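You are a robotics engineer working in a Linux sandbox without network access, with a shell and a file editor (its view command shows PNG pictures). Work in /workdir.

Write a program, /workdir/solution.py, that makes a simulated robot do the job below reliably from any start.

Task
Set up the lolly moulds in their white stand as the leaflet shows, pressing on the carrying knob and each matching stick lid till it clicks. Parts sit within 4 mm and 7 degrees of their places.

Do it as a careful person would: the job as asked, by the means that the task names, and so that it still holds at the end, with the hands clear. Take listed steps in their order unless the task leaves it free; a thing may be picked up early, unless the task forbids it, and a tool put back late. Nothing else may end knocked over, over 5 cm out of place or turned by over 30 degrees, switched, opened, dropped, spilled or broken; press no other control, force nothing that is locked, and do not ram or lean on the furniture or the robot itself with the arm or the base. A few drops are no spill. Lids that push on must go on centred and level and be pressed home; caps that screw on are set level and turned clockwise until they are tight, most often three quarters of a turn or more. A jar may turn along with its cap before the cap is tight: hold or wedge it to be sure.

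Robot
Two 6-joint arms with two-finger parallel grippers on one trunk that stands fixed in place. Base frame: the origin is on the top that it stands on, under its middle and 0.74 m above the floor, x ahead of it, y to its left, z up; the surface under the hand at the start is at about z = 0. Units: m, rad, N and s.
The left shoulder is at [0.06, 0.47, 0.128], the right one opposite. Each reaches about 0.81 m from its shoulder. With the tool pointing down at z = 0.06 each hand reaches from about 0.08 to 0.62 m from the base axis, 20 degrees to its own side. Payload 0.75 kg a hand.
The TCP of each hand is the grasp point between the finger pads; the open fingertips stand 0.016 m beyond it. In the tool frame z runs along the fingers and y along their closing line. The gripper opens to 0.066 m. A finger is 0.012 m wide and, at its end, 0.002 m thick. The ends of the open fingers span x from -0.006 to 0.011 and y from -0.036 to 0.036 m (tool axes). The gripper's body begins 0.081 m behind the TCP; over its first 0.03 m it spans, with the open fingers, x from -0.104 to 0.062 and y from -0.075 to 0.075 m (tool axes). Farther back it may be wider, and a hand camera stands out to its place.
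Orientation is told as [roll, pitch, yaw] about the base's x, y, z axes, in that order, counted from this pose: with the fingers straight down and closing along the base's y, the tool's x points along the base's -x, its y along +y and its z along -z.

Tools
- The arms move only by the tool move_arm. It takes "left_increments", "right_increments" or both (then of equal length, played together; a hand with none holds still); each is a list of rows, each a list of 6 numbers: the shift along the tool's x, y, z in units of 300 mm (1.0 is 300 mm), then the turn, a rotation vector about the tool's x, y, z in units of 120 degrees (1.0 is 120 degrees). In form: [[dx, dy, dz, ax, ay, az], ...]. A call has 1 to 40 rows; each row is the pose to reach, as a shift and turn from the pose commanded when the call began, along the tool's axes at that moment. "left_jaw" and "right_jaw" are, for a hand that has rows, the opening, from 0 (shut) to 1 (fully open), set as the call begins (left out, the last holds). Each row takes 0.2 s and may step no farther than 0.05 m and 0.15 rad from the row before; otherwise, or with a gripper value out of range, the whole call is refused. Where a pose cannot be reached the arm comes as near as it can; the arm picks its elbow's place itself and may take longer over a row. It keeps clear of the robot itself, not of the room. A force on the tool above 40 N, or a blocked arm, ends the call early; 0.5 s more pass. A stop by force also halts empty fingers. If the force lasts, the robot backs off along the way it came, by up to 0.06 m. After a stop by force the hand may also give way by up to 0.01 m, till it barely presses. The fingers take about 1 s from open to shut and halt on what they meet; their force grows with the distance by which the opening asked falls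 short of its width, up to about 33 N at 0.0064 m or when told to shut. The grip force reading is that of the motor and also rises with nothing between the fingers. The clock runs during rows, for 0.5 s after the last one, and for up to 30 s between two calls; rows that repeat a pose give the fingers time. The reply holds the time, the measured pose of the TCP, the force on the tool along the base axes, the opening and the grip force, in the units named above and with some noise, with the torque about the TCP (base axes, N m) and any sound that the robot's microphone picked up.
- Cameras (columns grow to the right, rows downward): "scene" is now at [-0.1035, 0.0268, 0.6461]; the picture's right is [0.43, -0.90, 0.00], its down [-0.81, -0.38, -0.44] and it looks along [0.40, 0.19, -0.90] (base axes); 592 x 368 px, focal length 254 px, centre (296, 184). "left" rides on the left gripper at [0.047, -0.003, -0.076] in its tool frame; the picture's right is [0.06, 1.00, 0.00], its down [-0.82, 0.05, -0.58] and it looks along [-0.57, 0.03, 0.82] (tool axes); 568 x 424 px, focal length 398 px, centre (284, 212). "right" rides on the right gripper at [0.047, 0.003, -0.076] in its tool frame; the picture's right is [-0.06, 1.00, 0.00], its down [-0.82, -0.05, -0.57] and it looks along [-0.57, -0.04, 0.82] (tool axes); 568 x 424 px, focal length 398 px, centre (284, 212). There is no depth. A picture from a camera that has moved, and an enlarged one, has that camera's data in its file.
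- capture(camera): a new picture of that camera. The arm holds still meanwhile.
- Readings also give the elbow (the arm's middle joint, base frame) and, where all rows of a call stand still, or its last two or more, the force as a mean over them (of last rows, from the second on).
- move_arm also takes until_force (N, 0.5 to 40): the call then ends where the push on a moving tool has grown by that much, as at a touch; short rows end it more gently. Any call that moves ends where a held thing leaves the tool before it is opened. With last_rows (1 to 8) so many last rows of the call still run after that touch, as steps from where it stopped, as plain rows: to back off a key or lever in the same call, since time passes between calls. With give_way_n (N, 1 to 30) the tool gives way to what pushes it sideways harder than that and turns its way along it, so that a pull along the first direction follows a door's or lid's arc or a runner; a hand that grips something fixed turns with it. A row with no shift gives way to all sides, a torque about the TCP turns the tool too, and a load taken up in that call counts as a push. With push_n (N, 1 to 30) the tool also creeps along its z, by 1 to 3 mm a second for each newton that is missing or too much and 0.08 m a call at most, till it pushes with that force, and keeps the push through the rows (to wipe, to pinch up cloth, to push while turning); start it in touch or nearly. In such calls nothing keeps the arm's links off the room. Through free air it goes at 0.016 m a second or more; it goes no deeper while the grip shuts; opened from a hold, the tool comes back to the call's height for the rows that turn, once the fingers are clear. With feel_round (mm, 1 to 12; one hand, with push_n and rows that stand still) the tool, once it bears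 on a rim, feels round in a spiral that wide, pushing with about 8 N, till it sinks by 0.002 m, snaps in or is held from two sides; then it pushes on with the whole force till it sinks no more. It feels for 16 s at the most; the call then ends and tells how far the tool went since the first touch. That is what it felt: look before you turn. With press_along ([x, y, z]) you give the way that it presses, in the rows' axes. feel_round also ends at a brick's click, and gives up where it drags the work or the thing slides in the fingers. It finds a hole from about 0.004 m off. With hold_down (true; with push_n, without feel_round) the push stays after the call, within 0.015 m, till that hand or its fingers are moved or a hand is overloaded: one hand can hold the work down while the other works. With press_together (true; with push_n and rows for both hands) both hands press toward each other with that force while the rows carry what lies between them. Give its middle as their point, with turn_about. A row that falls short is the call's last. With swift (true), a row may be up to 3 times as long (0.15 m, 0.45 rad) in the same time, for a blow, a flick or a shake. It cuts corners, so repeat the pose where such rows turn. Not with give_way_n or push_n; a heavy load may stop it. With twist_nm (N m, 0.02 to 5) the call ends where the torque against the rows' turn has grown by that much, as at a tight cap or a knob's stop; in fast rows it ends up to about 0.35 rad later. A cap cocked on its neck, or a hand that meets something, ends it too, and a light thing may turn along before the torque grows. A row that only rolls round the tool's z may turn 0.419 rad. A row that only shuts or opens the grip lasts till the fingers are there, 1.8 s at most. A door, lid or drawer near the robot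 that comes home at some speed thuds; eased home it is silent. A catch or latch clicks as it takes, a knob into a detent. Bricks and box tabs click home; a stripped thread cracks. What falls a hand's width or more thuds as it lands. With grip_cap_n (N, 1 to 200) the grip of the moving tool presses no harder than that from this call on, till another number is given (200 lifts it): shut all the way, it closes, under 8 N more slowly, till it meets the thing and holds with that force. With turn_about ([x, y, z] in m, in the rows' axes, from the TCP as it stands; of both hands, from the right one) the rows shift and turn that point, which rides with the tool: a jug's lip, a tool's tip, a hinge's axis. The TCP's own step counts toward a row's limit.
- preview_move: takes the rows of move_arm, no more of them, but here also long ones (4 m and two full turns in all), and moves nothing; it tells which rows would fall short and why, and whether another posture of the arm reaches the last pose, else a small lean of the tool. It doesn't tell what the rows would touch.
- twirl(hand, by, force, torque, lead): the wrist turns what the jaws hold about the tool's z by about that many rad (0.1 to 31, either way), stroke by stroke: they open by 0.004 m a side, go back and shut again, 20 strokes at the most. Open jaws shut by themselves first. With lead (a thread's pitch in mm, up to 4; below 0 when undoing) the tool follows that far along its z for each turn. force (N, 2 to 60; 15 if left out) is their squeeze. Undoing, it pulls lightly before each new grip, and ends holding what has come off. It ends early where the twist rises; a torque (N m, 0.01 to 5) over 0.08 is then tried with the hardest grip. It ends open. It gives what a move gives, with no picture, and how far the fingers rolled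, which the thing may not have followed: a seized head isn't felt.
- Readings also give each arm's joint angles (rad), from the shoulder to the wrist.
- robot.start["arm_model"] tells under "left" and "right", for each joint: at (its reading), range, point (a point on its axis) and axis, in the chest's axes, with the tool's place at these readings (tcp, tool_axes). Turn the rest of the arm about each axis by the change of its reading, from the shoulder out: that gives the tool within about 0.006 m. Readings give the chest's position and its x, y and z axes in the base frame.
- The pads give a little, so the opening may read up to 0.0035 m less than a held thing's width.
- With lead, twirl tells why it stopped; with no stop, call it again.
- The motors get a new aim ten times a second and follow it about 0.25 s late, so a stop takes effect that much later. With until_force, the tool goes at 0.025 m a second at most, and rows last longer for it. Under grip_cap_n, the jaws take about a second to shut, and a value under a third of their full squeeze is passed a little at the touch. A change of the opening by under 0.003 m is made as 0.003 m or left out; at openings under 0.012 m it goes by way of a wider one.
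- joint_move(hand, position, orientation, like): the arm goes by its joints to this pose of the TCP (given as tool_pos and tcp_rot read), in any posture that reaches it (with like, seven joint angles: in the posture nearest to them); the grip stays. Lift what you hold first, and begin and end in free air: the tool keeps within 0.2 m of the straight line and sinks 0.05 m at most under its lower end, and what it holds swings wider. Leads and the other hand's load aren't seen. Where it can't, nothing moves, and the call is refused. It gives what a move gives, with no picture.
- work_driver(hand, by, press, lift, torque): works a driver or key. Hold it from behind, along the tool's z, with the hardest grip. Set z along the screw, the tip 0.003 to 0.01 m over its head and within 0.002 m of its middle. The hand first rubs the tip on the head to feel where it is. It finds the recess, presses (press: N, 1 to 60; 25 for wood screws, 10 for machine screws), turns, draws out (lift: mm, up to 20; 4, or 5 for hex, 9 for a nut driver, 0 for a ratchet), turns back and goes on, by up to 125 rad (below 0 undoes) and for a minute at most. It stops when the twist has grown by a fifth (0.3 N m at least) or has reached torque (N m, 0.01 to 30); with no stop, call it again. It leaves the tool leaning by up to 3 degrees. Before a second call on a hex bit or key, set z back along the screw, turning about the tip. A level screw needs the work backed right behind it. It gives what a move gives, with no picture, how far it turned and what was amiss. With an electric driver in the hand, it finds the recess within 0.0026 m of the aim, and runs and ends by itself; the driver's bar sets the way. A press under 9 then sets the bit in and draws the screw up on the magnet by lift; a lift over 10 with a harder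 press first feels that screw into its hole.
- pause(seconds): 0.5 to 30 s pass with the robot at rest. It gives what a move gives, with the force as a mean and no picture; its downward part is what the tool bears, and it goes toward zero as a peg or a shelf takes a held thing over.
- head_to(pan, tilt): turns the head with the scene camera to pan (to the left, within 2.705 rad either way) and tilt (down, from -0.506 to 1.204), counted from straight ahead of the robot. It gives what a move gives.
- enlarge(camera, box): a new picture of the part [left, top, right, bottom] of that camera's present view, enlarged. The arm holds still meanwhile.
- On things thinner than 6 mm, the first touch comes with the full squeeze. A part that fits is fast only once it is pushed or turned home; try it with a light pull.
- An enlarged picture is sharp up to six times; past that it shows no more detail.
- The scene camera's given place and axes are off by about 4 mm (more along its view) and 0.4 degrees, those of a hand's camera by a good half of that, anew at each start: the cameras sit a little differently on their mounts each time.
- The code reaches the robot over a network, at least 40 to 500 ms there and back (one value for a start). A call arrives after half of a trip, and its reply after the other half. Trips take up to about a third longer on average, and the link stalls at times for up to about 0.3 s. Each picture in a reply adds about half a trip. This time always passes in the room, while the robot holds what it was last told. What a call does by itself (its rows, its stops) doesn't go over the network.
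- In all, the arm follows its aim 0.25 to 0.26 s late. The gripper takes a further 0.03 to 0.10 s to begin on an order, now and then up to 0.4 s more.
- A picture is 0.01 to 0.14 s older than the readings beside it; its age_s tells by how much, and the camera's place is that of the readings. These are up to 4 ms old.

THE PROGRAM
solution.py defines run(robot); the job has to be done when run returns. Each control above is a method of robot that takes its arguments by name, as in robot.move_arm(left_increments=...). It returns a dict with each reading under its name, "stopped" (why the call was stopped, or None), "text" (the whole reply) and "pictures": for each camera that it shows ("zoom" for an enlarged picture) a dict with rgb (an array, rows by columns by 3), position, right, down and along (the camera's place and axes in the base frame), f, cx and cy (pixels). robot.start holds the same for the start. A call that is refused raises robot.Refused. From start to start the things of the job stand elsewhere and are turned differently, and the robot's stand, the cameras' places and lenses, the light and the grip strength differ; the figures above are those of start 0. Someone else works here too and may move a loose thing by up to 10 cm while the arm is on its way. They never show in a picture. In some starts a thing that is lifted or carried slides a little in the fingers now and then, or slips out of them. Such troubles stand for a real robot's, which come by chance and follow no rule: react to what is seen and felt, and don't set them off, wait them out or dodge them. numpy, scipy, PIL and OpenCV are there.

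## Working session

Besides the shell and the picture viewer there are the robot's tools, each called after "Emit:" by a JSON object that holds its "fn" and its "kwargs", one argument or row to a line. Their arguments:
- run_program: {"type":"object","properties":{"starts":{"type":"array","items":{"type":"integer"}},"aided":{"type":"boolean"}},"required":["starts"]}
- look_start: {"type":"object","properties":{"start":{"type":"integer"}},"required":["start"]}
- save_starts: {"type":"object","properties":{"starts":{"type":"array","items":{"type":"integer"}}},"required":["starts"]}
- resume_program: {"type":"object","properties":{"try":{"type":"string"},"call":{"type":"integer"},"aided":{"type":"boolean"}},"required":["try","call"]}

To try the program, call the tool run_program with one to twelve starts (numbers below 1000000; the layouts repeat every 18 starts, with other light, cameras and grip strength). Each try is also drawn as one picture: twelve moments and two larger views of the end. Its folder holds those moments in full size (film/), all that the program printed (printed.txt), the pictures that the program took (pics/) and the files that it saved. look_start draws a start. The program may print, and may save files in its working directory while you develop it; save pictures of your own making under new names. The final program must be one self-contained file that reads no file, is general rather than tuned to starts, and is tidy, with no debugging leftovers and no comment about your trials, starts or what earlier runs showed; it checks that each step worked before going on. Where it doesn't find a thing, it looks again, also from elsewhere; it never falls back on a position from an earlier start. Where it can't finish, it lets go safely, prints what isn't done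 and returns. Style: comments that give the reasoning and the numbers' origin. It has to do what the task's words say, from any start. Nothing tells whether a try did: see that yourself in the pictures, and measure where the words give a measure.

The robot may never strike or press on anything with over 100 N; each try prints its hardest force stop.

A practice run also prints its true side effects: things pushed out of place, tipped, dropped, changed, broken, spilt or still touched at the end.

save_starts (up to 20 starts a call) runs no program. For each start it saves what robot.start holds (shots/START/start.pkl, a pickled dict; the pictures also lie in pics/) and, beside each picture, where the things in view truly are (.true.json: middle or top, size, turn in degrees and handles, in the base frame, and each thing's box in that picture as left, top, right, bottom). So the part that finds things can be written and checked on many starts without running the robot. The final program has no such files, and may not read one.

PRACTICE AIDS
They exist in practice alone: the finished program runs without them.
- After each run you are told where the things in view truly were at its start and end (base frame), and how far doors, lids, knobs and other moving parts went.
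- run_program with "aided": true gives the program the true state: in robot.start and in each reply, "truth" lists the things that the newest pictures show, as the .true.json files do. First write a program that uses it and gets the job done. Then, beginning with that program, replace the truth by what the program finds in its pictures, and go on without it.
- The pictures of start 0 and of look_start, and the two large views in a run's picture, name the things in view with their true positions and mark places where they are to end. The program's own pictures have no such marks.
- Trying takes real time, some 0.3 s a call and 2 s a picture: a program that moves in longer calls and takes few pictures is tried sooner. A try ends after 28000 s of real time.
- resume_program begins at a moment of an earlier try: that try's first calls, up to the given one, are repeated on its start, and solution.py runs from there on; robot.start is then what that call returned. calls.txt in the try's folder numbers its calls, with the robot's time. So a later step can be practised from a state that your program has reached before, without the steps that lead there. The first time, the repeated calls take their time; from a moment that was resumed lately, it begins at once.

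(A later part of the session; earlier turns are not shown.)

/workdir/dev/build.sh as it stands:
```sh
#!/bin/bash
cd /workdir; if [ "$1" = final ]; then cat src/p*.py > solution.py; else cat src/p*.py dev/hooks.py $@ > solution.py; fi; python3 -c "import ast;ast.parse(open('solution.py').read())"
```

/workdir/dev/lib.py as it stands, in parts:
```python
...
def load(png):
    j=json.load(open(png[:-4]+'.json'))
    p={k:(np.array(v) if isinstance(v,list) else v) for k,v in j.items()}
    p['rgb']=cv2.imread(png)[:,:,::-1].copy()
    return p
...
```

Emit:
{"fn": "run_program", "kwargs": {
  "starts": [212,213,214,215,216,217,218,219,220,221,222,223]
}}

```text
start 212: the program ran to its end; ended at 1458 s after 817 calls; force stops 0; side effects: none; picture: runs/033_start212/film.png
truly, at the start (base frame, m): lolly stand middle [0.215, 0.151, 0.032], turned -27.0 degrees; pink lolly mould middle [0.364, 0.306, 0.043], turned -97.0 degrees; yellow lolly mould middle [0.439, 0.407, 0.043], turned -149.0 degrees; teal lolly mould middle [0.364, 0.227, 0.043], turned 2.0 degrees; yellow lolly mould middle [0.375, 0.365, 0.043], turned -166.0 degrees; pink lolly mould middle [0.369, 0.122, 0.043], turned -36.0 degrees; pink stick lid middle [0.168, -0.004, 0.017], turned 130.0 degrees; yellow stick lid middle [0.461, 0.054, 0.017], turned 23.0 degrees; teal stick lid middle [0.282, -0.088, 0.015], turned 128.0 degrees; teal stick lid middle [0.23, -0.131, 0.017], turned -13.0 degrees; yellow stick lid middle [0.387, 0.061, 0.017], turned 96.0 degrees; pink stick lid middle [0.423, -0.142, 0.017], turned 167.0 degrees; carrying knob middle [0.493, -0.186, 0.014], turned -174.0 degrees; drying holder middle [0.35, -0.024, 0.035], turned -89.0 degrees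; guide post middle [0.413, -0.288, 0.099], turned -90.0 degrees; lolly set leaflet middle [0.626, 0.156, 0.133], turned -90.0 degrees
truly, at the end (base frame, m): lolly stand middle [0.222, 0.134, 0.032], turned -31.0 degrees; pink lolly mould middle [0.286, 0.145, 0.049], turned -31.0 degrees; yellow lolly mould middle [0.2, 0.096, 0.049], turned -30.0 degrees; teal lolly mould middle [0.244, 0.071, 0.049], turned -31.0 degrees; teal lolly mould middle [0.2, 0.195, 0.049], turned 149.0 degrees; yellow lolly mould middle [0.245, 0.171, 0.049], turned -31.0 degrees; pink lolly mould middle [0.156, 0.122, 0.049], turned -31.0 degrees; pink stick lid middle [0.286, 0.145, 0.085], turned 150.0 degrees; yellow stick lid middle [0.245, 0.171, 0.085], turned 149.0 degrees; teal stick lid middle [0.2, 0.195, 0.085], turned 150.0 degrees; teal stick lid middle [0.244, 0.071, 0.085], turned -31.0 degrees; yellow stick lid middle [0.2, 0.096, 0.085], turned -31.0 degrees; pink stick lid middle [0.156, 0.122, 0.085], turned 149.0 degrees; carrying knob middle [0.222, 0.134, 0.102], turned -149.0 degrees; guide post middle [0.413, -0.352, 0.099], turned -90.0 degrees; guide post middle [0.413, -0.288, 0.099], turned -90.0 degrees
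The knob, the six moulds and their lids are in place.

start 213: the program ran to its end; ended at 1327 s after 930 calls; force stops 0; side effects: none; picture: runs/033_start213/film.png
truly, at the start (base frame, m): lolly stand middle [0.414, 0.222, 0.032], turned -174.0 degrees; pink lolly mould middle [0.29, 0.448, 0.043], turned 75.0 degrees; yellow lolly mould middle [0.259, 0.158, 0.043], turned 119.0 degrees; teal lolly mould middle [0.446, 0.489, 0.043], turned -174.0 degrees; teal lolly mould middle [0.397, 0.389, 0.043], turned -6.0 degrees; yellow lolly mould middle [0.173, 0.255, 0.043], turned -9.0 degrees; pink lolly mould middle [0.328, 0.358, 0.043], turned -25.0 degrees; pink stick lid middle [0.208, 0.034, 0.017], turned -2.0 degrees; yellow stick lid middle [0.196, 0.186, 0.017], turned -18.0 degrees; teal stick lid middle [0.265, 0.231, 0.017], turned -91.0 degrees; teal stick lid middle [0.248, -0.13, 0.017], turned -139.0 degrees; yellow stick lid middle [0.496, 0.052, 0.017], turned -46.0 degrees; pink stick lid middle [0.446, -0.143, 0.017], turned 153.0 degrees; carrying knob middle [0.356, -0.132, 0.014], turned -93.0 degrees; guide post middle [0.413, -0.352, 0.099], turned -90.0 degrees; press base middle [0.353, -0.55, 0.02], turned -90.0 degrees
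truly, at the end (base frame, m): lolly stand middle [0.409, 0.223, 0.032], turned -174.0 degrees; pink lolly mould middle [0.454, 0.27, 0.049], turned -175.0 degrees; yellow lolly mould middle [0.405, 0.267, 0.049], turned -175.0 degrees; teal lolly mould middle [0.355, 0.262, 0.049], turned -175.0 degrees; teal lolly mould middle [0.462, 0.186, 0.049], turned -175.0 degrees; yellow lolly mould middle [0.414, 0.181, 0.049], turned -174.0 degrees; pink lolly mould middle [0.364, 0.176, 0.049], turned -174.0 degrees; pink stick lid middle [0.454, 0.27, 0.085], turned -175.0 degrees; yellow stick lid middle [0.414, 0.181, 0.085], turned -174.0 degrees; teal stick lid middle [0.355, 0.262, 0.085], turned 5.0 degrees; teal stick lid middle [0.462, 0.186, 0.085], turned -175.0 degrees; yellow stick lid middle [0.405, 0.267, 0.085], turned -174.0 degrees; pink stick lid middle [0.364, 0.176, 0.085], turned 6.0 degrees; carrying knob middle [0.409, 0.223, 0.102], turned 6.0 degrees; guide post middle [0.413, -0.352, 0.099], turned -90.0 degrees; guide post middle [0.413, -0.288, 0.099], turned -90.0 degrees
The knob, the six moulds and their lids are in place.

start 214: the program ran to its end; ended at 1200 s after 810 calls; force stops 0; side effects: none; picture: runs/033_start214/film.png
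truly, at the start (base frame, m): lolly stand middle [0.418, 0.089, 0.032], turned -172.0 degrees; pink lolly mould middle [0.277, 0.329, 0.043], turned 122.0 degrees; yellow lolly mould middle [0.109, 0.133, 0.043], turned 12.0 degrees; teal lolly mould middle [0.601, 0.327, 0.043], turned -132.0 degrees; teal lolly mould middle [0.433, 0.288, 0.043], turned 121.0 degrees; yellow lolly mould middle [0.486, 0.222, 0.043], turned -172.0 degrees; pink lolly mould middle [0.186, 0.056, 0.043], turned -87.0 degrees; pink stick lid middle [0.223, 0.165, 0.017], turned -169.0 degrees; yellow stick lid middle [0.405, -0.234, 0.017], turned -113.0 degrees; teal stick lid middle [0.238, -0.018, 0.017], turned 1.0 degrees; teal stick lid middle [0.48, -0.061, 0.017], turned 65.0 degrees; yellow stick lid middle [0.405, -0.03, 0.016], turned 91.0 degrees; pink stick lid middle [0.264, -0.234, 0.017], turned -142.0 degrees; carrying knob middle [0.092, -0.081, 0.014], turned -103.0 degrees; drying holder middle [0.358, -0.12, 0.035], turned -90.0 degrees; guide post middle [0.413, -0.388, 0.099], turned -90.0 degrees
truly, at the end (base frame, m): lolly stand middle [0.422, 0.097, 0.032], turned -172.0 degrees; pink lolly mould middle [0.466, 0.145, 0.049], turned 8.0 degrees; yellow lolly mould middle [0.428, 0.053, 0.049], turned -173.0 degrees; teal lolly mould middle [0.366, 0.133, 0.049], turned -173.0 degrees; teal lolly mould middle [0.478, 0.061, 0.049], turned -173.0 degrees; yellow lolly mould middle [0.417, 0.139, 0.049], turned -173.0 degrees; pink lolly mould middle [0.378, 0.048, 0.049], turned -172.0 degrees; pink stick lid middle [0.466, 0.145, 0.085], turned 8.0 degrees; yellow stick lid middle [0.428, 0.053, 0.085], turned -173.0 degrees; teal stick lid middle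 [0.478, 0.061, 0.085], turned 8.0 degrees; teal stick lid middle [0.366, 0.133, 0.085], turned 7.0 degrees; yellow stick lid middle [0.417, 0.139, 0.085], turned -173.0 degrees; pink stick lid middle [0.378, 0.048, 0.085], turned 8.0 degrees; carrying knob middle [0.422, 0.097, 0.102], turned 129.0 degrees; guide post middle [0.413, -0.452, 0.099], turned -90.0 degrees; guide post middle [0.413, -0.388, 0.099], turned -90.0 degrees
The knob, the six moulds and their lids are in place.

start 215: the program ran to its end; ended at 1116 s after 827 calls; force stops 0; side effects: none; picture: runs/033_start215/film.png
truly, at the start (base frame, m): lolly stand middle [0.39, 0.099, 0.032], turned 88.0 degrees; pink lolly mould middle [0.37, 0.405, 0.043], turned -93.0 degrees; yellow lolly mould middle [0.144, 0.227, 0.043], turned -159.0 degrees; teal lolly mould middle [0.174, 0.378, 0.043], turned -119.0 degrees; teal lolly mould middle [0.261, 0.262, 0.043], turned -115.0 degrees; yellow lolly mould middle [0.465, 0.382, 0.043], turned -98.0 degrees; pink lolly mould middle [0.344, 0.252, 0.043], turned -8.0 degrees; pink stick lid middle [0.264, -0.201, 0.017], turned 104.0 degrees; yellow stick lid middle [0.47, -0.14, 0.015], turned 121.0 degrees; teal stick lid middle [0.161, -0.117, 0.017], turned -67.0 degrees; teal stick lid middle [0.395, -0.155, 0.017], turned -103.0 degrees; yellow stick lid middle [0.23, 0.183, 0.017], turned 133.0 degrees; pink stick lid middle [0.159, 0.028, 0.017], turned 143.0 degrees; carrying knob middle [0.4, -0.215, 0.013], turned -58.0 degrees; guide post middle [0.413, -0.402, 0.099], turned -90.0 degrees; guide post middle [0.413, -0.338, 0.099], turned -90.0 degrees
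truly, at the end (base frame, m): lolly stand middle [0.374, 0.091, 0.032], turned 86.0 degrees; pink lolly mould middle [0.415, 0.038, 0.049], turned -93.0 degrees; yellow lolly mould middle [0.331, 0.094, 0.049], turned -94.0 degrees; teal lolly mould middle [0.327, 0.045, 0.049], turned 86.0 degrees; teal lolly mould middle [0.421, 0.139, 0.049], turned -94.0 degrees; yellow lolly mould middle [0.417, 0.089, 0.049], turned 87.0 degrees; pink lolly mould middle [0.334, 0.143, 0.049], turned -94.0 degrees; pink stick lid middle [0.415, 0.038, 0.085], turned 86.0 degrees; yellow stick lid middle [0.417, 0.089, 0.085], turned 88.0 degrees; teal stick lid middle [0.421, 0.139, 0.085], turned -94.0 degrees; teal stick lid middle [0.327, 0.045, 0.085], turned 86.0 degrees; yellow stick lid middle [0.331, 0.094, 0.085], turned -94.0 degrees; pink stick lid middle [0.334, 0.143, 0.085], turned -94.0 degrees; carrying knob middle [0.374, 0.091, 0.102], turned -162.0 degrees; guide post middle [0.413, -0.402, 0.099], turned -90.0 degrees; guide post middle [0.413, -0.338, 0.099], turned -90.0 degrees
The knob, the six moulds and their lids are in place.

start 216: the program ran to its end; ended at 1145 s after 823 calls; force stops 0; side effects: none; picture: runs/033_start216/film.png
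truly, at the start (base frame, m): lolly stand middle [0.334, 0.222, 0.032], turned 6.0 degrees; pink lolly mould middle [0.338, 0.54, 0.043], turned -83.0 degrees; yellow lolly mould middle [0.323, 0.397, 0.043], turned 54.0 degrees; teal lolly mould middle [0.295, 0.339, 0.043], turned -85.0 degrees; teal lolly mould middle [0.465, 0.232, 0.043], turned -152.0 degrees; yellow lolly mould middle [0.212, 0.367, 0.043], turned -15.0 degrees; pink lolly mould middle [0.426, 0.44, 0.043], turned -177.0 degrees; pink stick lid middle [0.288, -0.14, 0.017], turned 86.0 degrees; yellow stick lid middle [0.418, -0.113, 0.017], turned -66.0 degrees; teal stick lid middle [0.157, 0.021, 0.017], turned -58.0 degrees; teal stick lid middle [0.228, -0.061, 0.017], turned -132.0 degrees; yellow stick lid middle [0.327, 0.09, 0.015], turned -74.0 degrees; pink stick lid middle [0.191, 0.124, 0.017], turned -107.0 degrees; carrying knob middle [0.453, 0.098, 0.014], turned -172.0 degrees; press base middle [0.353, -0.5, 0.02], turned -90.0 degrees; guide post middle [0.413, -0.302, 0.099], turned -90.0 degrees
truly, at the end (base frame, m): lolly stand middle [0.318, 0.234, 0.032], turned 6.0 degrees; pink lolly mould middle [0.273, 0.187, 0.049], turned -174.0 degrees; yellow lolly mould middle [0.313, 0.277, 0.049], turned 6.0 degrees; teal lolly mould middle [0.264, 0.272, 0.049], turned -173.0 degrees; teal lolly mould middle [0.372, 0.196, 0.049], turned 6.0 degrees; yellow lolly mould middle [0.321, 0.191, 0.049], turned -174.0 degrees; pink lolly mould middle [0.363, 0.281, 0.049], turned -175.0 degrees; pink stick lid middle [0.363, 0.281, 0.085], turned 6.0 degrees; yellow stick lid middle [0.321, 0.191, 0.085], turned 7.0 degrees; teal stick lid middle [0.372, 0.196, 0.085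], turned 7.0 degrees; teal stick lid middle [0.264, 0.272, 0.085], turned -174.0 degrees; yellow stick lid middle [0.313, 0.277, 0.085], turned -175.0 degrees; pink stick lid middle [0.273, 0.187, 0.085], turned -174.0 degrees; carrying knob middle [0.318, 0.234, 0.102], turned -130.0 degrees; guide post middle [0.413, -0.302, 0.099], turned -90.0 degrees; press base middle [0.353, -0.5, 0.02], turned -90.0 degrees
The knob, the six moulds and their lids are in place.

start 217: the program ran to its end; ended at 1434 s after 770 calls; force stops 0; side effects: none; picture: runs/033_start217/film.png
truly, at the start (base frame, m): lolly stand middle [0.233, -0.045, 0.032], turned 91.0 degrees; pink lolly mould middle [0.227, 0.086, 0.043], turned -73.0 degrees; yellow lolly mould middle [0.102, -0.038, 0.043], turned 3.0 degrees; teal lolly mould middle [0.309, 0.101, 0.043], turned 170.0 degrees; teal lolly mould middle [0.021, 0.22, 0.043], turned -143.0 degrees; yellow lolly mould middle [0.394, 0.095, 0.043], turned 100.0 degrees; pink lolly mould middle [0.181, 0.224, 0.043], turned -81.0 degrees; pink stick lid middle [0.377, -0.321, 0.017], turned -113.0 degrees; yellow stick lid middle [0.301, -0.394, 0.017], turned 36.0 degrees; teal stick lid middle [0.134, -0.263, 0.017], turned 10.0 degrees; teal stick lid middle [0.106, -0.112, 0.017], turned -127.0 degrees; yellow stick lid middle [0.22, -0.305, 0.017], turned 23.0 degrees; pink stick lid middle [0.383, -0.125, 0.017], turned 166.0 degrees; carrying knob middle [0.084, -0.188, 0.014], turned 41.0 degrees; drying holder middle [0.289, -0.199, 0.035], turned -87.0 degrees; lolly set leaflet middle [0.579, 0.07, 0.133], turned -92.0 degrees
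truly, at the end (base frame, m): lolly stand middle [0.226, -0.032, 0.032], turned 92.0 degrees; pink lolly mould middle [0.271, -0.079, 0.049], turned 92.0 degrees; yellow lolly mould middle [0.269, -0.031, 0.049], turned 92.0 degrees; teal lolly mould middle [0.266, 0.021, 0.049], turned -88.0 degrees; teal lolly mould middle [0.186, -0.083, 0.049], turned 93.0 degrees; yellow lolly mould middle [0.184, -0.035, 0.049], turned 92.0 degrees; pink lolly mould middle [0.18, 0.016, 0.049], turned 92.0 degrees; pink stick lid middle [0.18, 0.016, 0.085], turned -87.0 degrees; yellow stick lid middle [0.184, -0.035, 0.085], turned 92.0 degrees; teal stick lid middle [0.266, 0.021, 0.085], turned 93.0 degrees; teal stick lid middle [0.186, -0.083, 0.085], turned 92.0 degrees; yellow stick lid middle [0.269, -0.031, 0.085], turned 93.0 degrees; pink stick lid middle [0.271, -0.079, 0.085], turned -87.0 degrees; carrying knob middle [0.226, -0.032, 0.102], turned -177.0 degrees; guide post middle [0.359, -0.464, 0.099], turned -87.0 degrees; guide post middle [0.363, -0.528, 0.099], turned -87.0 degrees
The knob, the six moulds and their lids are in place.

start 218: the program ran to its end; ended at 1201 s after 852 calls; force stops 0; side effects: none; picture: runs/033_start218/film.png
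truly, at the start (base frame, m): lolly stand middle [0.135, 0.212, 0.032], turned -83.0 degrees; pink lolly mould middle [0.346, 0.308, 0.043], turned 100.0 degrees; yellow lolly mould middle [0.195, 0.399, 0.043], turned 96.0 degrees; teal lolly mould middle [0.302, 0.37, 0.043], turned 78.0 degrees; teal lolly mould middle [0.3, 0.464, 0.043], turned -54.0 degrees; yellow lolly mould middle [0.29, 0.538, 0.043], turned 20.0 degrees; pink lolly mould middle [0.274, 0.223, 0.043], turned 54.0 degrees; pink stick lid middle [0.411, -0.082, 0.017], turned 123.0 degrees; yellow stick lid middle [0.329, -0.089, 0.017], turned -180.0 degrees; teal stick lid middle [0.133, 0.032, 0.017], turned 52.0 degrees; teal stick lid middle [0.409, 0.11, 0.017], turned 43.0 degrees; yellow stick lid middle [0.392, 0.186, 0.017], turned -142.0 degrees; pink stick lid middle [0.187, -0.11, 0.017], turned -36.0 degrees; carrying knob middle [0.337, 0.107, 0.013], turned 108.0 degrees; pressing board middle [0.423, -0.5, 0.021], turned -90.0 degrees; guide post middle [0.363, -0.302, 0.099], turned -90.0 degrees
truly, at the end (base frame, m): lolly stand middle [0.141, 0.191, 0.032], turned -84.0 degrees; pink lolly mould middle [0.188, 0.145, 0.049], turned 96.0 degrees; yellow lolly mould middle [0.183, 0.196, 0.049], turned -84.0 degrees; teal lolly mould middle [0.179, 0.246, 0.049], turned 96.0 degrees; teal lolly mould middle [0.103, 0.137, 0.049], turned -84.0 degrees; yellow lolly mould middle [0.097, 0.187, 0.049], turned 96.0 degrees; pink lolly mould middle [0.092, 0.236, 0.049], turned -84.0 degrees; pink stick lid middle [0.092, 0.236, 0.085], turned -84.0 degrees; yellow stick lid middle [0.183, 0.196, 0.085], turned -84.0 degrees; teal stick lid middle [0.179, 0.246, 0.085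], turned -84.0 degrees; teal stick lid middle [0.103, 0.137, 0.085], turned 96.0 degrees; yellow stick lid middle [0.097, 0.187, 0.085], turned 95.0 degrees; pink stick lid middle [0.188, 0.145, 0.085], turned 96.0 degrees; carrying knob middle [0.141, 0.191, 0.102], turned -2.0 degrees; guide post middle [0.363, -0.302, 0.099], turned -90.0 degrees; guide post middle [0.363, -0.238, 0.099], turned -90.0 degrees
The knob, the six moulds and their lids are in place.

start 219: the program ran to its end; ended at 1481 s after 982 calls; force stops 0; side effects: none; picture: runs/033_start219/film.png
truly, at the start (base frame, m): lolly stand middle [0.284, -0.014, 0.032], turned -82.0 degrees; pink lolly mould middle [0.246, 0.22, 0.043], turned 75.0 degrees; yellow lolly mould middle [0.411, 0.056, 0.043], turned 5.0 degrees; teal lolly mould middle [0.127, -0.009, 0.043], turned 36.0 degrees; teal lolly mould middle [0.307, 0.408, 0.043], turned 57.0 degrees; yellow lolly mould middle [0.426, 0.213, 0.043], turned 45.0 degrees; pink lolly mould middle [0.06, 0.277, 0.043], turned 164.0 degrees; pink stick lid middle [0.112, -0.072, 0.017], turned 88.0 degrees; yellow stick lid middle [0.164, -0.153, 0.017], turned -104.0 degrees; teal stick lid middle [0.262, -0.143, 0.017], turned 145.0 degrees; teal stick lid middle [0.279, -0.284, 0.017], turned -79.0 degrees; yellow stick lid middle [0.375, -0.291, 0.017], turned -36.0 degrees; pink stick lid middle [0.103, -0.173, 0.017], turned -61.0 degrees; carrying knob middle [0.144, -0.268, 0.014], turned -158.0 degrees; drying holder middle [0.315, -0.201, 0.035], turned -82.0 degrees; lolly set leaflet middle [0.579, 0.034, 0.133], turned -89.0 degrees
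truly, at the end (base frame, m): lolly stand middle [0.282, 0.0, 0.032], turned -81.0 degrees; pink lolly mould middle [0.331, -0.044, 0.049], turned 99.0 degrees; yellow lolly mould middle [0.239, -0.007, 0.049], turned 99.0 degrees; teal lolly mould middle [0.318, 0.057, 0.049], turned 99.0 degrees; teal lolly mould middle [0.246, -0.055, 0.049], turned 99.0 degrees; yellow lolly mould middle [0.324, 0.007, 0.049], turned -81.0 degrees; pink lolly mould middle [0.233, 0.044, 0.049], turned 99.0 degrees; pink stick lid middle [0.331, -0.044, 0.085], turned -81.0 degrees; yellow stick lid middle [0.324, 0.007, 0.085], turned 98.0 degrees; teal stick lid middle [0.246, -0.055, 0.085], turned 99.0 degrees; teal stick lid middle [0.318, 0.057, 0.085], turned 99.0 degrees; yellow stick lid middle [0.239, -0.007, 0.085], turned 99.0 degrees; pink stick lid middle [0.233, 0.044, 0.085], turned -81.0 degrees; carrying knob middle [0.282, 0.0, 0.102], turned 95.0 degrees; guide post middle [0.363, -0.438, 0.099], turned -90.0 degrees; guide post middle [0.363, -0.502, 0.099], turned -90.0 degrees
The knob, the six moulds and their lids are in place.

start 220: the program ran to its end; ended at 1146 s after 814 calls; force stops 0; side effects: none; picture: runs/033_start220/film.png
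truly, at the start (base frame, m): lolly stand middle [0.353, 0.17, 0.032], turned -90.0 degrees; pink lolly mould middle [0.576, 0.46, 0.043], turned 113.0 degrees; yellow lolly mould middle [0.413, 0.314, 0.043], turned 80.0 degrees; teal lolly mould middle [0.228, 0.27, 0.043], turned -42.0 degrees; teal lolly mould middle [0.263, 0.375, 0.043], turned 161.0 degrees; yellow lolly mould middle [0.405, 0.452, 0.043], turned -107.0 degrees; pink lolly mould middle [0.227, 0.477, 0.043], turned -66.0 degrees; pink stick lid middle [0.212, -0.135, 0.017], turned -161.0 degrees; yellow stick lid middle [0.226, 0.123, 0.017], turned 122.0 degrees; teal stick lid middle [0.476, 0.178, 0.017], turned -75.0 degrees; teal stick lid middle [0.49, 0.066, 0.017], turned 52.0 degrees; yellow stick lid middle [0.153, -0.029, 0.017], turned -104.0 degrees; pink stick lid middle [0.571, -0.144, 0.017], turned -12.0 degrees; carrying knob middle [0.47, -0.195, 0.014], turned -138.0 degrees; guide post middle [0.413, -0.352, 0.099], turned -90.0 degrees; press base middle [0.353, -0.55, 0.02], turned -90.0 degrees
truly, at the end (base frame, m): lolly stand middle [0.341, 0.178, 0.032], turned -90.0 degrees; pink lolly mould middle [0.298, 0.228, 0.049], turned 90.0 degrees; yellow lolly mould middle [0.297, 0.177, 0.049], turned 90.0 degrees; teal lolly mould middle [0.384, 0.228, 0.049], turned 90.0 degrees; teal lolly mould middle [0.298, 0.128, 0.049], turned -90.0 degrees; yellow lolly mould middle [0.385, 0.177, 0.049], turned 90.0 degrees; pink lolly mould middle [0.384, 0.127, 0.049], turned -90.0 degrees; pink stick lid middle [0.384, 0.127, 0.085], turned 90.0 degrees; yellow stick lid middle [0.297, 0.177, 0.085], turned -90.0 degrees; teal stick lid middle [0.384, 0.228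, 0.085], turned -90.0 degrees; teal stick lid middle [0.298, 0.128, 0.085], turned 90.0 degrees; yellow stick lid middle [0.385, 0.177, 0.085], turned 91.0 degrees; pink stick lid middle [0.298, 0.228, 0.085], turned 90.0 degrees; carrying knob middle [0.341, 0.178, 0.102], turned 144.0 degrees; guide post middle [0.413, -0.352, 0.099], turned -90.0 degrees; guide post middle [0.413, -0.288, 0.099], turned -90.0 degrees
The knob, the six moulds and their lids are in place.

start 221: the program ran to its end; ended at 1198 s after 808 calls; force stops 0; side effects: none; picture: runs/033_start221/film.png
truly, at the start (base frame, m): lolly stand middle [0.375, 0.169, 0.032], turned 152.0 degrees; pink lolly mould middle [0.574, 0.428, 0.043], turned -10.0 degrees; yellow lolly mould middle [0.395, 0.429, 0.043], turned 71.0 degrees; teal lolly mould middle [0.398, 0.336, 0.043], turned 28.0 degrees; teal lolly mould middle [0.236, 0.414, 0.043], turned -58.0 degrees; yellow lolly mould middle [0.224, 0.258, 0.043], turned 86.0 degrees; pink lolly mould middle [0.324, 0.346, 0.043], turned 105.0 degrees; pink stick lid middle [0.33, -0.105, 0.017], turned -89.0 degrees; yellow stick lid middle [0.146, 0.038, 0.017], turned 148.0 degrees; teal stick lid middle [0.428, -0.178, 0.017], turned 122.0 degrees; teal stick lid middle [0.48, -0.112, 0.017], turned 39.0 degrees; yellow stick lid middle [0.174, -0.084, 0.017], turned 65.0 degrees; pink stick lid middle [0.312, -0.205, 0.017], turned 83.0 degrees; carrying knob middle [0.259, -0.112, 0.014], turned -28.0 degrees; drying holder middle [0.35, -0.038, 0.035], turned -91.0 degrees; guide post middle [0.413, -0.288, 0.099], turned -90.0 degrees
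truly, at the end (base frame, m): lolly stand middle [0.37, 0.177, 0.032], turned 152.0 degrees; pink lolly mould middle [0.435, 0.192, 0.049], turned -28.0 degrees; yellow lolly mould middle [0.391, 0.215, 0.049], turned -28.0 degrees; teal lolly mould middle [0.347, 0.239, 0.049], turned -28.0 degrees; teal lolly mould middle [0.394, 0.116, 0.049], turned 152.0 degrees; yellow lolly mould middle [0.351, 0.139, 0.049], turned -28.0 degrees; pink lolly mould middle [0.306, 0.163, 0.049], turned 152.0 degrees; pink stick lid middle [0.435, 0.192, 0.085], turned -28.0 degrees; yellow stick lid middle [0.351, 0.139, 0.085], turned 152.0 degrees; teal stick lid middle [0.394, 0.116, 0.085], turned 152.0 degrees; teal stick lid middle [0.347, 0.239, 0.085], turned 152.0 degrees; yellow stick lid middle [0.391, 0.215, 0.085], turned 153.0 degrees; pink stick lid middle [0.306, 0.163, 0.085], turned -28.0 degrees; carrying knob middle [0.37, 0.177, 0.102], turned 46.0 degrees; guide post middle [0.413, -0.352, 0.099], turned -90.0 degrees; guide post middle [0.413, -0.288, 0.099], turned -90.0 degrees
The knob, the six moulds and their lids are in place.

start 222: the program ran to its end; ended at 1245 s after 870 calls; force stops 0; side effects: none; picture: runs/033_start222/film.png
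truly, at the start (base frame, m): lolly stand middle [0.352, 0.037, 0.032], turned -37.0 degrees; pink lolly mould middle [0.461, 0.306, 0.043], turned 113.0 degrees; yellow lolly mould middle [0.319, 0.326, 0.043], turned 87.0 degrees; teal lolly mould middle [0.179, 0.261, 0.043], turned -146.0 degrees; teal lolly mould middle [0.251, 0.271, 0.043], turned -98.0 degrees; yellow lolly mould middle [0.176, 0.097, 0.043], turned -153.0 degrees; pink lolly mould middle [0.288, 0.202, 0.043], turned -45.0 degrees; pink stick lid middle [0.201, -0.101, 0.017], turned 95.0 degrees; yellow stick lid middle [0.285, -0.299, 0.017], turned 150.0 degrees; teal stick lid middle [0.137, -0.151, 0.017], turned 98.0 degrees; teal stick lid middle [0.429, -0.271, 0.017], turned -9.0 degrees; yellow stick lid middle [0.216, -0.279, 0.017], turned 45.0 degrees; pink stick lid middle [0.33, -0.17, 0.064], turned 0.0 degrees; carrying knob middle [0.14, 0.0, 0.014], turned 8.0 degrees; drying holder middle [0.308, -0.17, 0.035], turned -90.0 degrees; lolly set leaflet middle [0.577, 0.02, 0.133], turned -90.0 degrees
truly, at the end (base frame, m): lolly stand middle [0.344, 0.044, 0.032], turned -35.0 degrees; pink lolly mould middle [0.277, 0.037, 0.049], turned -35.0 degrees; yellow lolly mould middle [0.319, 0.01, 0.049], turned 145.0 degrees; teal lolly mould middle [0.361, -0.02, 0.049], turned 145.0 degrees; teal lolly mould middle [0.328, 0.107, 0.049], turned -35.0 degrees; yellow lolly mould middle [0.37, 0.08, 0.049], turned 145.0 degrees; pink lolly mould middle [0.41, 0.05, 0.049], turned -35.0 degrees; pink stick lid middle [0.41, 0.05, 0.085], turned 145.0 degrees; yellow stick lid middle [0.37, 0.08, 0.085], turned -35.0 degrees; teal stick lid middle [0.328, 0.107, 0.085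], turned 145.0 degrees; teal stick lid middle [0.361, -0.02, 0.085], turned 145.0 degrees; yellow stick lid middle [0.319, 0.01, 0.085], turned 145.0 degrees; pink stick lid middle [0.277, 0.037, 0.085], turned 145.0 degrees; carrying knob middle [0.344, 0.044, 0.102], turned 86.0 degrees; guide post middle [0.363, -0.438, 0.099], turned -90.0 degrees; guide post middle [0.363, -0.502, 0.099], turned -90.0 degrees
The knob, the six moulds and their lids are in place.

start 223: the program ran to its end; ended at 1371 s after 794 calls; force stops 0; side effects: none; picture: runs/033_start223/film.png
truly, at the start (base frame, m): lolly stand middle [0.353, 0.22, 0.032], turned -90.0 degrees; pink lolly mould middle [0.208, 0.301, 0.043], turned -91.0 degrees; yellow lolly mould middle [0.192, 0.239, 0.043], turned -123.0 degrees; teal lolly mould middle [0.352, 0.535, 0.043], turned -75.0 degrees; teal lolly mould middle [0.349, 0.364, 0.043], turned -174.0 degrees; yellow lolly mould middle [0.421, 0.44, 0.043], turned -59.0 degrees; pink lolly mould middle [0.204, 0.417, 0.043], turned -107.0 degrees; pink stick lid middle [0.419, -0.117, 0.017], turned 41.0 degrees; yellow stick lid middle [0.485, 0.202, 0.017], turned -70.0 degrees; teal stick lid middle [0.166, -0.059, 0.017], turned 9.0 degrees; teal stick lid middle [0.273, 0.1, 0.017], turned 109.0 degrees; yellow stick lid middle [0.419, -0.044, 0.017], turned -157.0 degrees; pink stick lid middle [0.189, 0.148, 0.017], turned -127.0 degrees; carrying knob middle [0.236, -0.074, 0.013], turned -70.0 degrees; press base middle [0.353, -0.5, 0.02], turned -90.0 degrees; guide post middle [0.413, -0.302, 0.099], turned -90.0 degrees
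truly, at the end (base frame, m): lolly stand middle [0.352, 0.219, 0.032], turned -89.0 degrees; pink lolly mould middle [0.309, 0.267, 0.049], turned -89.0 degrees; yellow lolly mould middle [0.31, 0.219, 0.049], turned 91.0 degrees; teal lolly mould middle [0.309, 0.168, 0.049], turned 91.0 degrees; teal lolly mould middle [0.394, 0.269, 0.049], turned 91.0 degrees; yellow lolly mould middle [0.396, 0.219, 0.049], turned -89.0 degrees; pink lolly mould middle [0.396, 0.171, 0.049], turned -89.0 degrees; pink stick lid middle [0.396, 0.171, 0.085], turned 90.0 degrees; yellow stick lid middle [0.31, 0.219, 0.085], turned -89.0 degrees; teal stick lid middle [0.394, 0.269, 0.085], turned 92.0 degrees; teal stick lid middle [0.309, 0.168, 0.085], turned 90.0 degrees; yellow stick lid middle [0.396, 0.219, 0.085], turned -89.0 degrees; pink stick lid middle [0.309, 0.267, 0.085], turned 92.0 degrees; carrying knob middle [0.352, 0.219, 0.102], turned 23.0 degrees; guide post middle [0.413, -0.302, 0.099], turned -90.0 degrees; press base middle [0.353, -0.5, 0.02], turned -90.0 degrees
The knob, the six moulds and their lids are in place.
```

```bash
cd /workdir; ls runs/033_start217 runs/033_start217/film; head -5 runs/033_start217/calls.txt | cut -c1-250; for r in runs/033_start2*; do echo "$(basename $r) left-tool: $(grep -c 'left the tool' $r/calls.txt) thud: $(grep -ci 'thud' $r/calls.txt) snaps: $(grep -ciE 'snap|click' $r/calls.txt)"; done; grep -l "guide post" shots/*/pics/*.true.json 2>/dev/null | awk -F/ '$2%18==1' | head -3
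```

```text
runs/033_start217:
calls.txt
film
film.png
pics
printed.txt
solution.py

runs/033_start217/film:
00_0s.png
01_40s.png
02_114s.png
03_158s.png
04_229s.png
05_331s.png
06_518s.png
07_720s.png
08_886s.png
09_1039s.png
10_1281s.png
11_1434s.png
1 4.2 s move_arm
2 8.0 s move_arm
3 9.7 s head_to
4 10.2 s enlarge
5 10.8 s enlarge
033_start212 left-tool: 0 thud: 0 snaps: 0
033_start213 left-tool: 0 thud: 0 snaps: 0
033_start214 left-tool: 0 thud: 0 snaps: 0
033_start215 left-tool: 0 thud: 0 snaps: 0
033_start216 left-tool: 0 thud: 0 snaps: 0
033_start217 left-tool: 0 thud: 0 snaps: 0
033_start218 left-tool: 0 thud: 0 snaps: 0
033_start219 left-tool: 0 thud: 0 snaps: 0
033_start220 left-tool: 0 thud: 0 snaps: 0
033_start221 left-tool: 0 thud: 0 snaps: 0
033_start222 left-tool: 0 thud: 0 snaps: 0
033_start223 left-tool: 0 thud: 0 snaps: 0
shots/1/pics/000_left.true.json
shots/1/pics/000_right.true.json
shots/1/pics/000_scene.true.json
```

View /workdir/runs/033_start217/film.png

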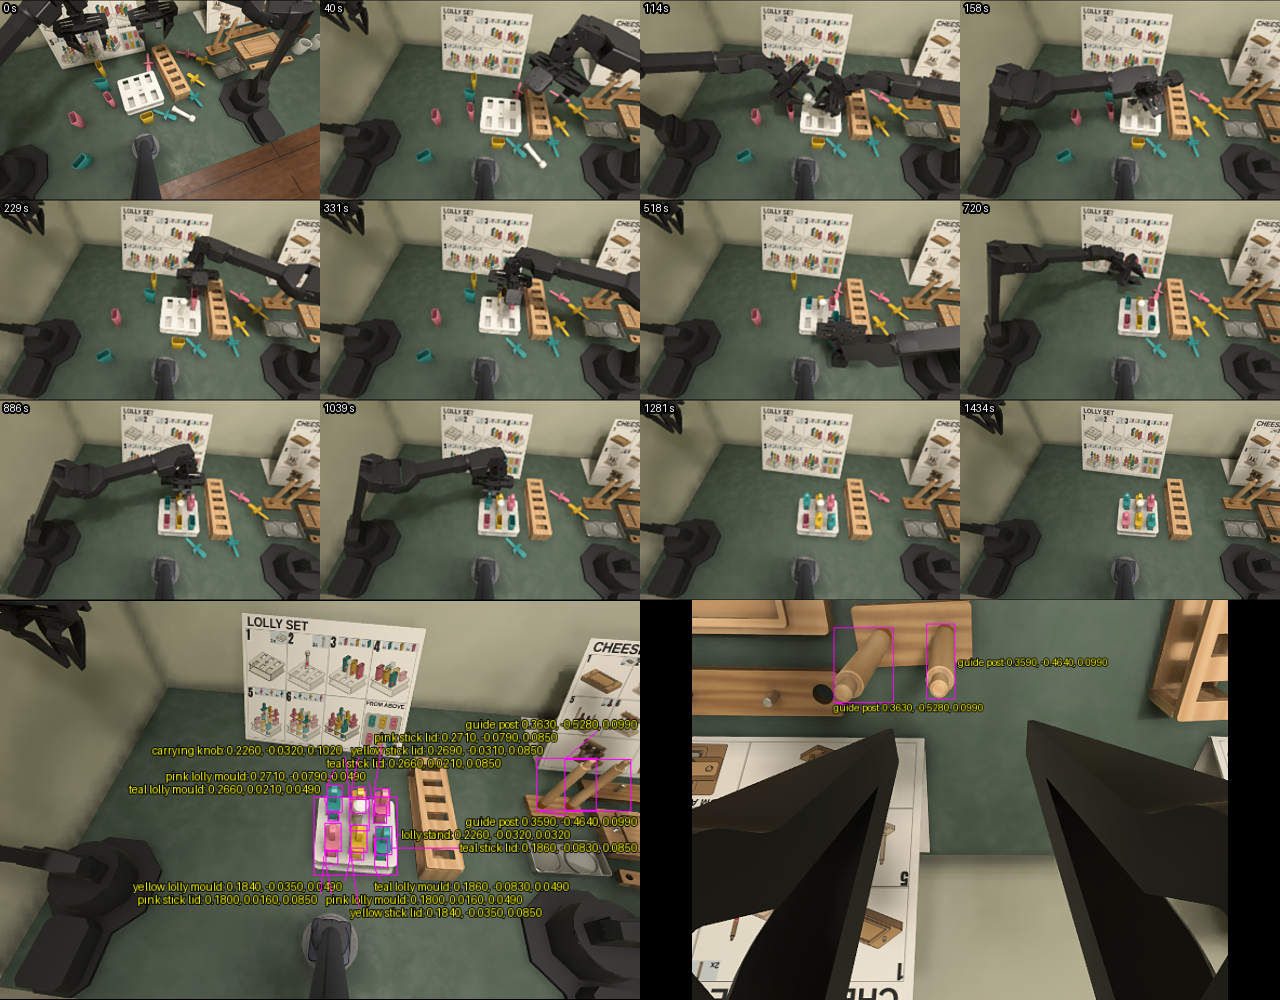

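```bash
cd /workdir; python3 - <<'E'
import json,glob
for f in sorted(glob.glob('shots/1/pics/*.true.json')):
    J=json.load(open(f)); J=J if isinstance(J,list) else J.get('things',J)
    for t in J:
        if 'guide' in json.dumps(t): print(f[-22:],{k:v for k,v in t.items() if k in('name','centre','middle','yaw','turn')})
E
ls runs | grep -E "_start(1|19|37|55|73|91)$"; ls runs/033_start217/pics | wc -l; ls runs/033_start217/pics | head -8; cat runs/033_start217/printed.txt | head; awk '{print $4}' runs/033_start217/calls.txt | sort | uniq -c
```

```text
ics/000_left.true.json {'name': 'guide post', 'centre': [0.359, -0.463, 0.099], 'yaw': -87.0}
cs/000_right.true.json {'name': 'guide post', 'centre': [0.359, -0.463, 0.099], 'yaw': -87.0}
cs/000_scene.true.json {'name': 'guide post', 'centre': [0.359, -0.463, 0.099], 'yaw': -87.0}
023_start19
026_start37
027_start37
029_start55
030_start73
031_start91
576
000_left.json
000_left.png
000_right.json
000_right.png
000_scene.json
000_scene.png
005_zoom.json
005_zoom.png
The knob, the six moulds and their lids are in place.
    170 capture
    115 enlarge
      1 head_to
    484 move_arm
```

```bash
cd /workdir; cat > tmp/meas.py <<'E'
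import numpy as np
D={212:((222,134,-31),"p286,145,-31 y200,96,-30 t244,71,-31 t200,195,149 y245,171,-31 p156,122,-31"),
213:((409,223,-174),"p454,270,-175 y405,267,-175 t355,262,-175 t462,186,-175 y414,181,-174 p364,176,-174"),
214:((422,97,-172),"p466,145,8 y428,53,-173 t366,133,-173 t478,61,-173 y417,139,-173 p378,48,-172"),
215:((374,91,86),"p415,38,-93 y331,94,-94 t327,45,86 t421,139,-94 y417,89,87 p334,143,-94"),
216:((318,234,6),"p273,187,-174 y313,277,6 t264,272,-173 t372,196,6 y321,191,-174 p363,281,-175"),
217:((226,-32,92),"p271,-79,92 y269,-31,92 t266,21,-88 t186,-83,93 y184,-35,92 p180,16,92"),
218:((141,191,-84),"p188,145,96 y183,196,-84 t179,246,96 t103,137,-84 y97,187,96 p92,236,-84"),
219:((282,0,-81),"p331,-44,99 y239,-7,99 t318,57,99 t246,-55,99 y324,7,-81 p233,44,99"),
220:((341,178,-90),"p298,228,90 y297,177,90 t384,228,90 t298,128,-90 y385,177,90 p384,127,-90"),
221:((370,177,152),"p435,192,-28 y391,215,-28 t347,239,-28 t394,116,152 y351,139,-28 p306,163,152"),
222:((344,44,-35),"p277,37,-35 y319,10,145 t361,-20,145 t328,107,-35 y370,80,145 p410,50,-35"),
223:((352,219,-89),"p309,267,-89 y310,219,91 t309,168,91 t394,269,91 y396,219,-89 p396,171,-89")}
for k,((X,Y,A),s) in D.items():
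    c,n=np.cos(np.radians(A)),np.sin(np.radians(A)); e=[];a=[]
    for m in s.split():
        x,y,t=map(float,m[1:].split(',')); u,v=c*(x-X)+n*(y-Y),-n*(x-X)+c*(y-Y); r=np.sign(v)
        e.append(np.hypot(u-50*r*{'t':-1,'y':0,'p':1}[m[0]],v-43*r)); a.append(abs((t-A+90)%180-90))
    print(k,'%.1f mm %d deg'%(max(e),max(a)),end='; ')
E
python3 tmp/meas.py; echo; cat > tmp/ev.py <<'E'
import glob,os,re,cv2,numpy as np
ims=[]
for r in sorted(glob.glob('runs/033_start2*')):
    C=[l.split() for l in open(r+'/calls.txt')]; k=[c[3][0] for c in C if len(c)>3]; s=''.join(k)
    pics={int(os.path.basename(f).split('_')[0]):f for f in glob.glob(r+'/pics/*.png')}
    ev=[m.start()+1 for m in re.finditer('eeee',s) if m.start()>30 and s[m.start()-1]=='m']
    print(r[-3:],'panoramas',len(re.findall('eeee',s)),'odd',[(e,s[e-9:e-1]) for e in ev])
E
python3 tmp/ev.py; ls runs/033_start217/pics | sed -n 7,30p | tr '\n' ' '
```

```text
212 2.1 mm 1 deg; 213 1.5 mm 1 deg; 214 1.6 mm 1 deg; 215 1.6 mm 1 deg; 216 1.5 mm 1 deg; 217 2.0 mm 1 deg; 218 1.3 mm 0 deg; 219 1.9 mm 0 deg; 220 1.4 mm 0 deg; 221 1.2 mm 0 deg; 222 1.5 mm 0 deg; 223 1.5 mm 0 deg; 
212 panoramas 16 odd [(339, 'mmmcmmmm')]
213 panoramas 20 odd [(751, 'mmmcmmmm'), (764, 'mceeeeem'), (848, 'mmmcmmmm'), (853, 'mmmeeeem')]
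214 panoramas 17 odd []
215 panoramas 15 odd []
216 panoramas 18 odd [(99, 'mmmmmmcm'), (732, 'mmmcmmmm')]
217 panoramas 15 odd [(84, 'mmmmmmcm')]
218 panoramas 17 odd []
219 panoramas 15 odd []
220 panoramas 16 odd [(218, 'emcemmcm')]
221 panoramas 15 odd [(78, 'mmmmmmcm')]
222 panoramas 18 odd [(96, 'mmmcmmmm'), (790, 'mcmmmmmm'), (795, 'mmmeeeem')]
223 panoramas 15 odd [(77, 'mmmmmmcm')]
005_zoom.json 005_zoom.png 006_zoom.json 006_zoom.png 007_zoom.json 007_zoom.png 008_zoom.json 008_zoom.png 011_left.json 011_left.png 013_left.json 013_left.png 016_left.json 016_left.png 020_right.json 020_right.png 023_right.json 023_right.png 026_right.json 026_right.png 029_zoom.json 029_zoom.png 031_zoom.json 031_zoom.png 
```

```bash
cd /workdir; cat > tmp/ev2.py <<'E'
import glob,os,re,cv2,numpy as np
ev=[(212,339),(213,751),(213,848),(216,732),(222,96),(222,790),(220,218),(216,99),(217,84)]
rows=[]
for k,e in ev:
    r=f'runs/033_start{k}'; pics={int(os.path.basename(f).split('_')[0]):f for f in glob.glob(r+'/pics/*.png')}
    C=[l.split() for l in open(r+'/calls.txt')]; print(k,e,[(c[3][0],round(float(c[1])-float(p[1]),1)) for p,c in zip(C[e-9:e-1],C[e-8:e])])
    hand=[n for n in sorted(pics) if n<=e and 'zoom' not in pics[n]][-1]
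    z=[n for n in sorted(pics) if n>hand and 'zoom' in pics[n]]; z=[n for n in z if all(n+i in z for i in range(4))][0]
    t=[cv2.imread(pics[z+i]) for i in range(4)]; P=np.vstack([np.hstack(t[:2]),np.hstack(t[2:])])[130:640,230:950]
    im=np.hstack([cv2.resize(cv2.imread(pics[hand]),(300,280)),cv2.resize(P,(395,280))]); cv2.putText(im,f'{k}:{e}',(4,20),0,.7,(0,255,255),2); rows.append(im)
cv2.imwrite('tmp/a.png',np.vstack([np.hstack(rows[i:i+3]) for i in (0,3,6)]))
E
python3 tmp/ev2.py
```

```text
212 339 [('m', 2.1), ('m', 2.1), ('c', 0.5), ('m', 15.3), ('m', 3.0), ('m', 1.5), ('m', 2.3), ('e', 0.5)]
213 751 [('m', 1.3), ('m', 2.5), ('c', 0.1), ('m', 5.2), ('m', 2.9), ('m', 1.3), ('m', 1.8), ('e', 0.2)]
213 848 [('m', 1.4), ('m', 2.3), ('c', 0.2), ('m', 5.9), ('m', 2.7), ('m', 1.2), ('m', 1.9), ('e', 0.1)]
216 732 [('m', 1.4), ('m', 4.4), ('c', 0.0), ('m', 6.8), ('m', 3.0), ('m', 1.2), ('m', 2.2), ('e', 0.0)]
222 96 [('m', 1.9), ('m', 2.0), ('c', 0.1), ('m', 5.9), ('m', 3.1), ('m', 1.2), ('m', 1.9), ('e', 0.1)]
222 790 [('c', 0.2), ('m', 2.2), ('m', 1.2), ('m', 2.9), ('m', 1.1), ('m', 1.4), ('m', 1.1), ('e', 0.1)]
220 218 [('m', 2.1), ('c', 0.2), ('e', 0.2), ('m', 1.6), ('m', 1.8), ('c', 0.1), ('m', 3.6), ('e', 0.1)]
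216 99 [('m', 1.2), ('m', 1.1), ('m', 1.6), ('m', 1.2), ('m', 1.8), ('c', 0.1), ('m', 4.1), ('e', 0.1)]
217 84 [('m', 2.3), ('m', 1.8), ('m', 1.9), ('m', 1.5), ('m', 2.2), ('c', 0.4), ('m', 4.7), ('e', 0.4)]
```

View /workdir/tmp/a.png

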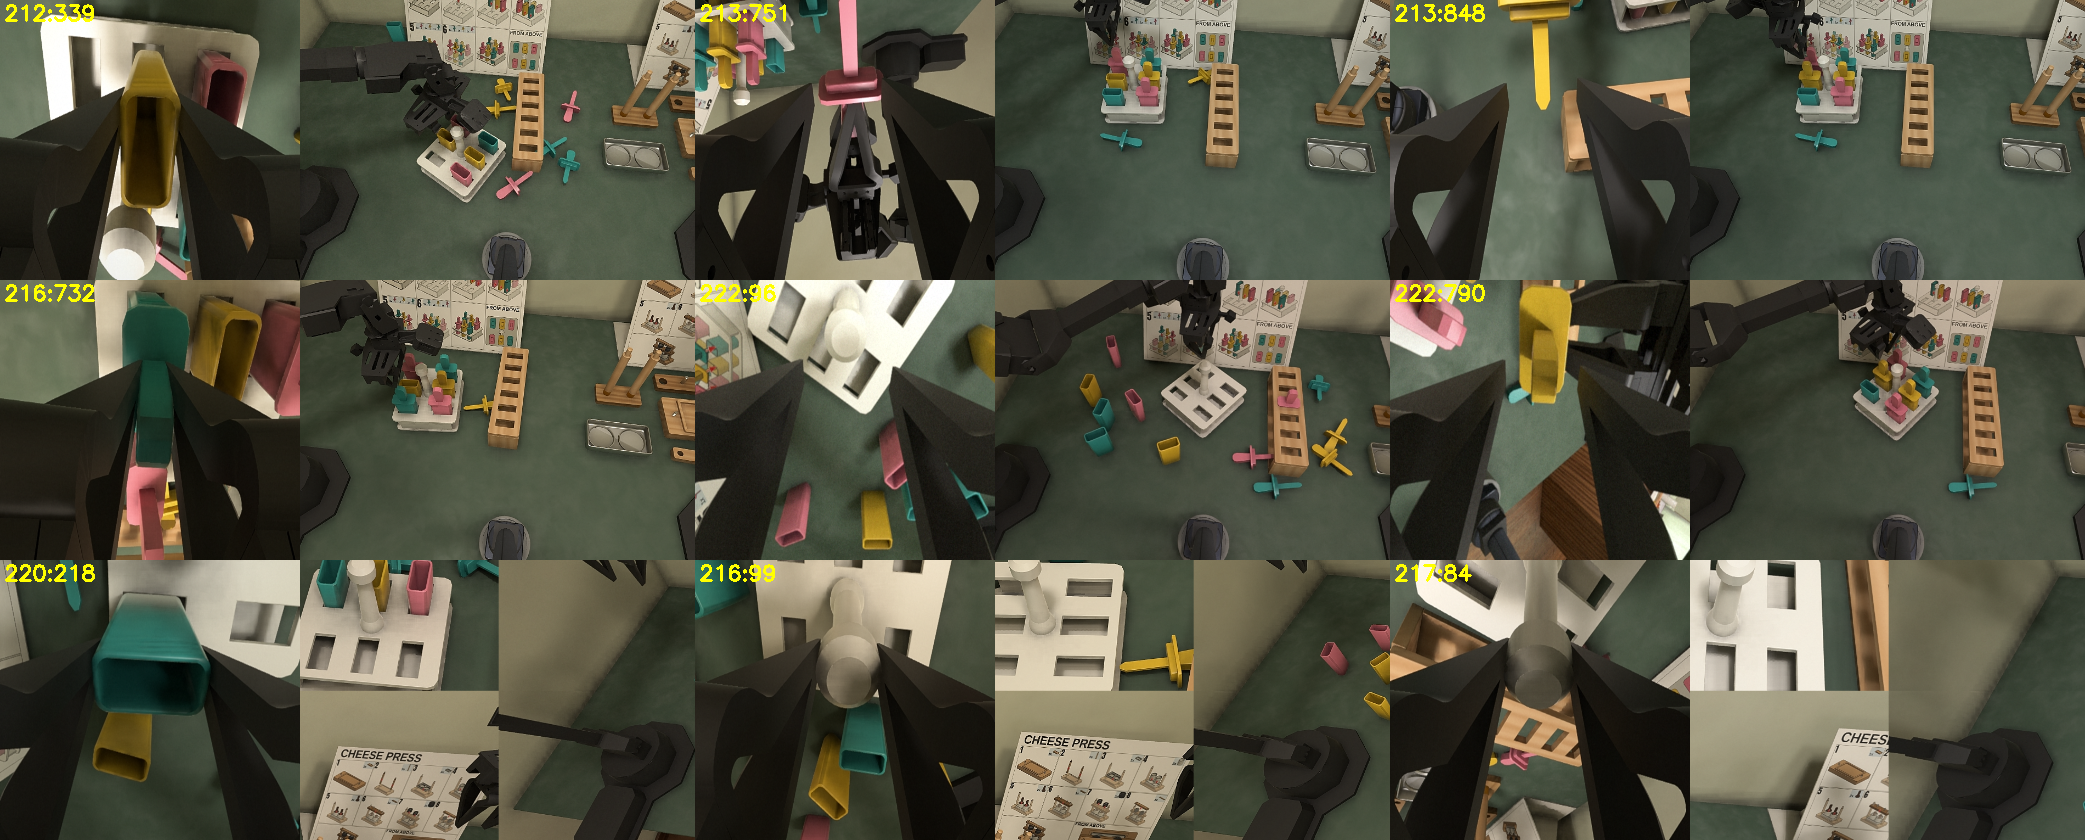

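```bash
cd /workdir; cat > tmp/ev3.py <<'E'
import glob,os,re,cv2,numpy as np
ev=[(212,339),(213,751),(213,848),(216,732),(222,96),(222,790)]
rows=[]
for k,e in ev:
    r=f'runs/033_start{k}'; F=sorted(glob.glob(r+'/pics/*.png'),key=lambda f:int(os.path.basename(f).split('_')[0]))[3:]
    C=[l.split() for l in open(r+'/calls.txt')]; N=[int(c[0]) for c in C if len(c)>3 and c[3] in('capture','enlarge')]; assert len(N)==len(F)
    pics=dict(zip(N,F)); hand=[n for n in N if n<e and 'zoom' not in pics[n]][-1]
    t=[cv2.imread(pics[e+i]) for i in range(4)]; P=np.vstack([np.hstack(t[:2]),np.hstack(t[2:])])[130:700,200:1000]
    im=np.hstack([cv2.resize(cv2.imread(pics[hand]),(280,260)),cv2.resize(P,(365,260))]); cv2.putText(im,f'{k}:{e}',(4,20),0,.7,(0,255,255),2); rows.append(im)
cv2.imwrite('tmp/a.png',np.vstack([np.hstack(rows[i:i+3]) for i in (0,3)]))
E
python3 tmp/ev3.py; sed -n 776,800p runs/033_start222/calls.txt | awk '{printf "%s:%s:%s ",$1,$2,substr($4,1,1)}'; echo; dev/build.sh final; cmp solution.py runs/033_start222/solution.py && echo same
```

```text
776:1093.2:e 777:1093.4:e 778:1093.7:e 779:1101.8:m 780:1105.5:m 781:1105.6:c 782:1107.6:m 783:1107.8:c 784:1110.0:m 785:1111.2:m 786:1114.1:m 787:1115.2:m 788:1116.6:m 789:1117.7:m 790:1117.8:e 791:1118.0:e 792:1118.2:e 793:1118.4:e 794:1122.8:m 795:1123.0:e 796:1123.2:e 797:1123.4:e 798:1123.6:e 799:1131.1:m 800:1131.3:c 
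same
```

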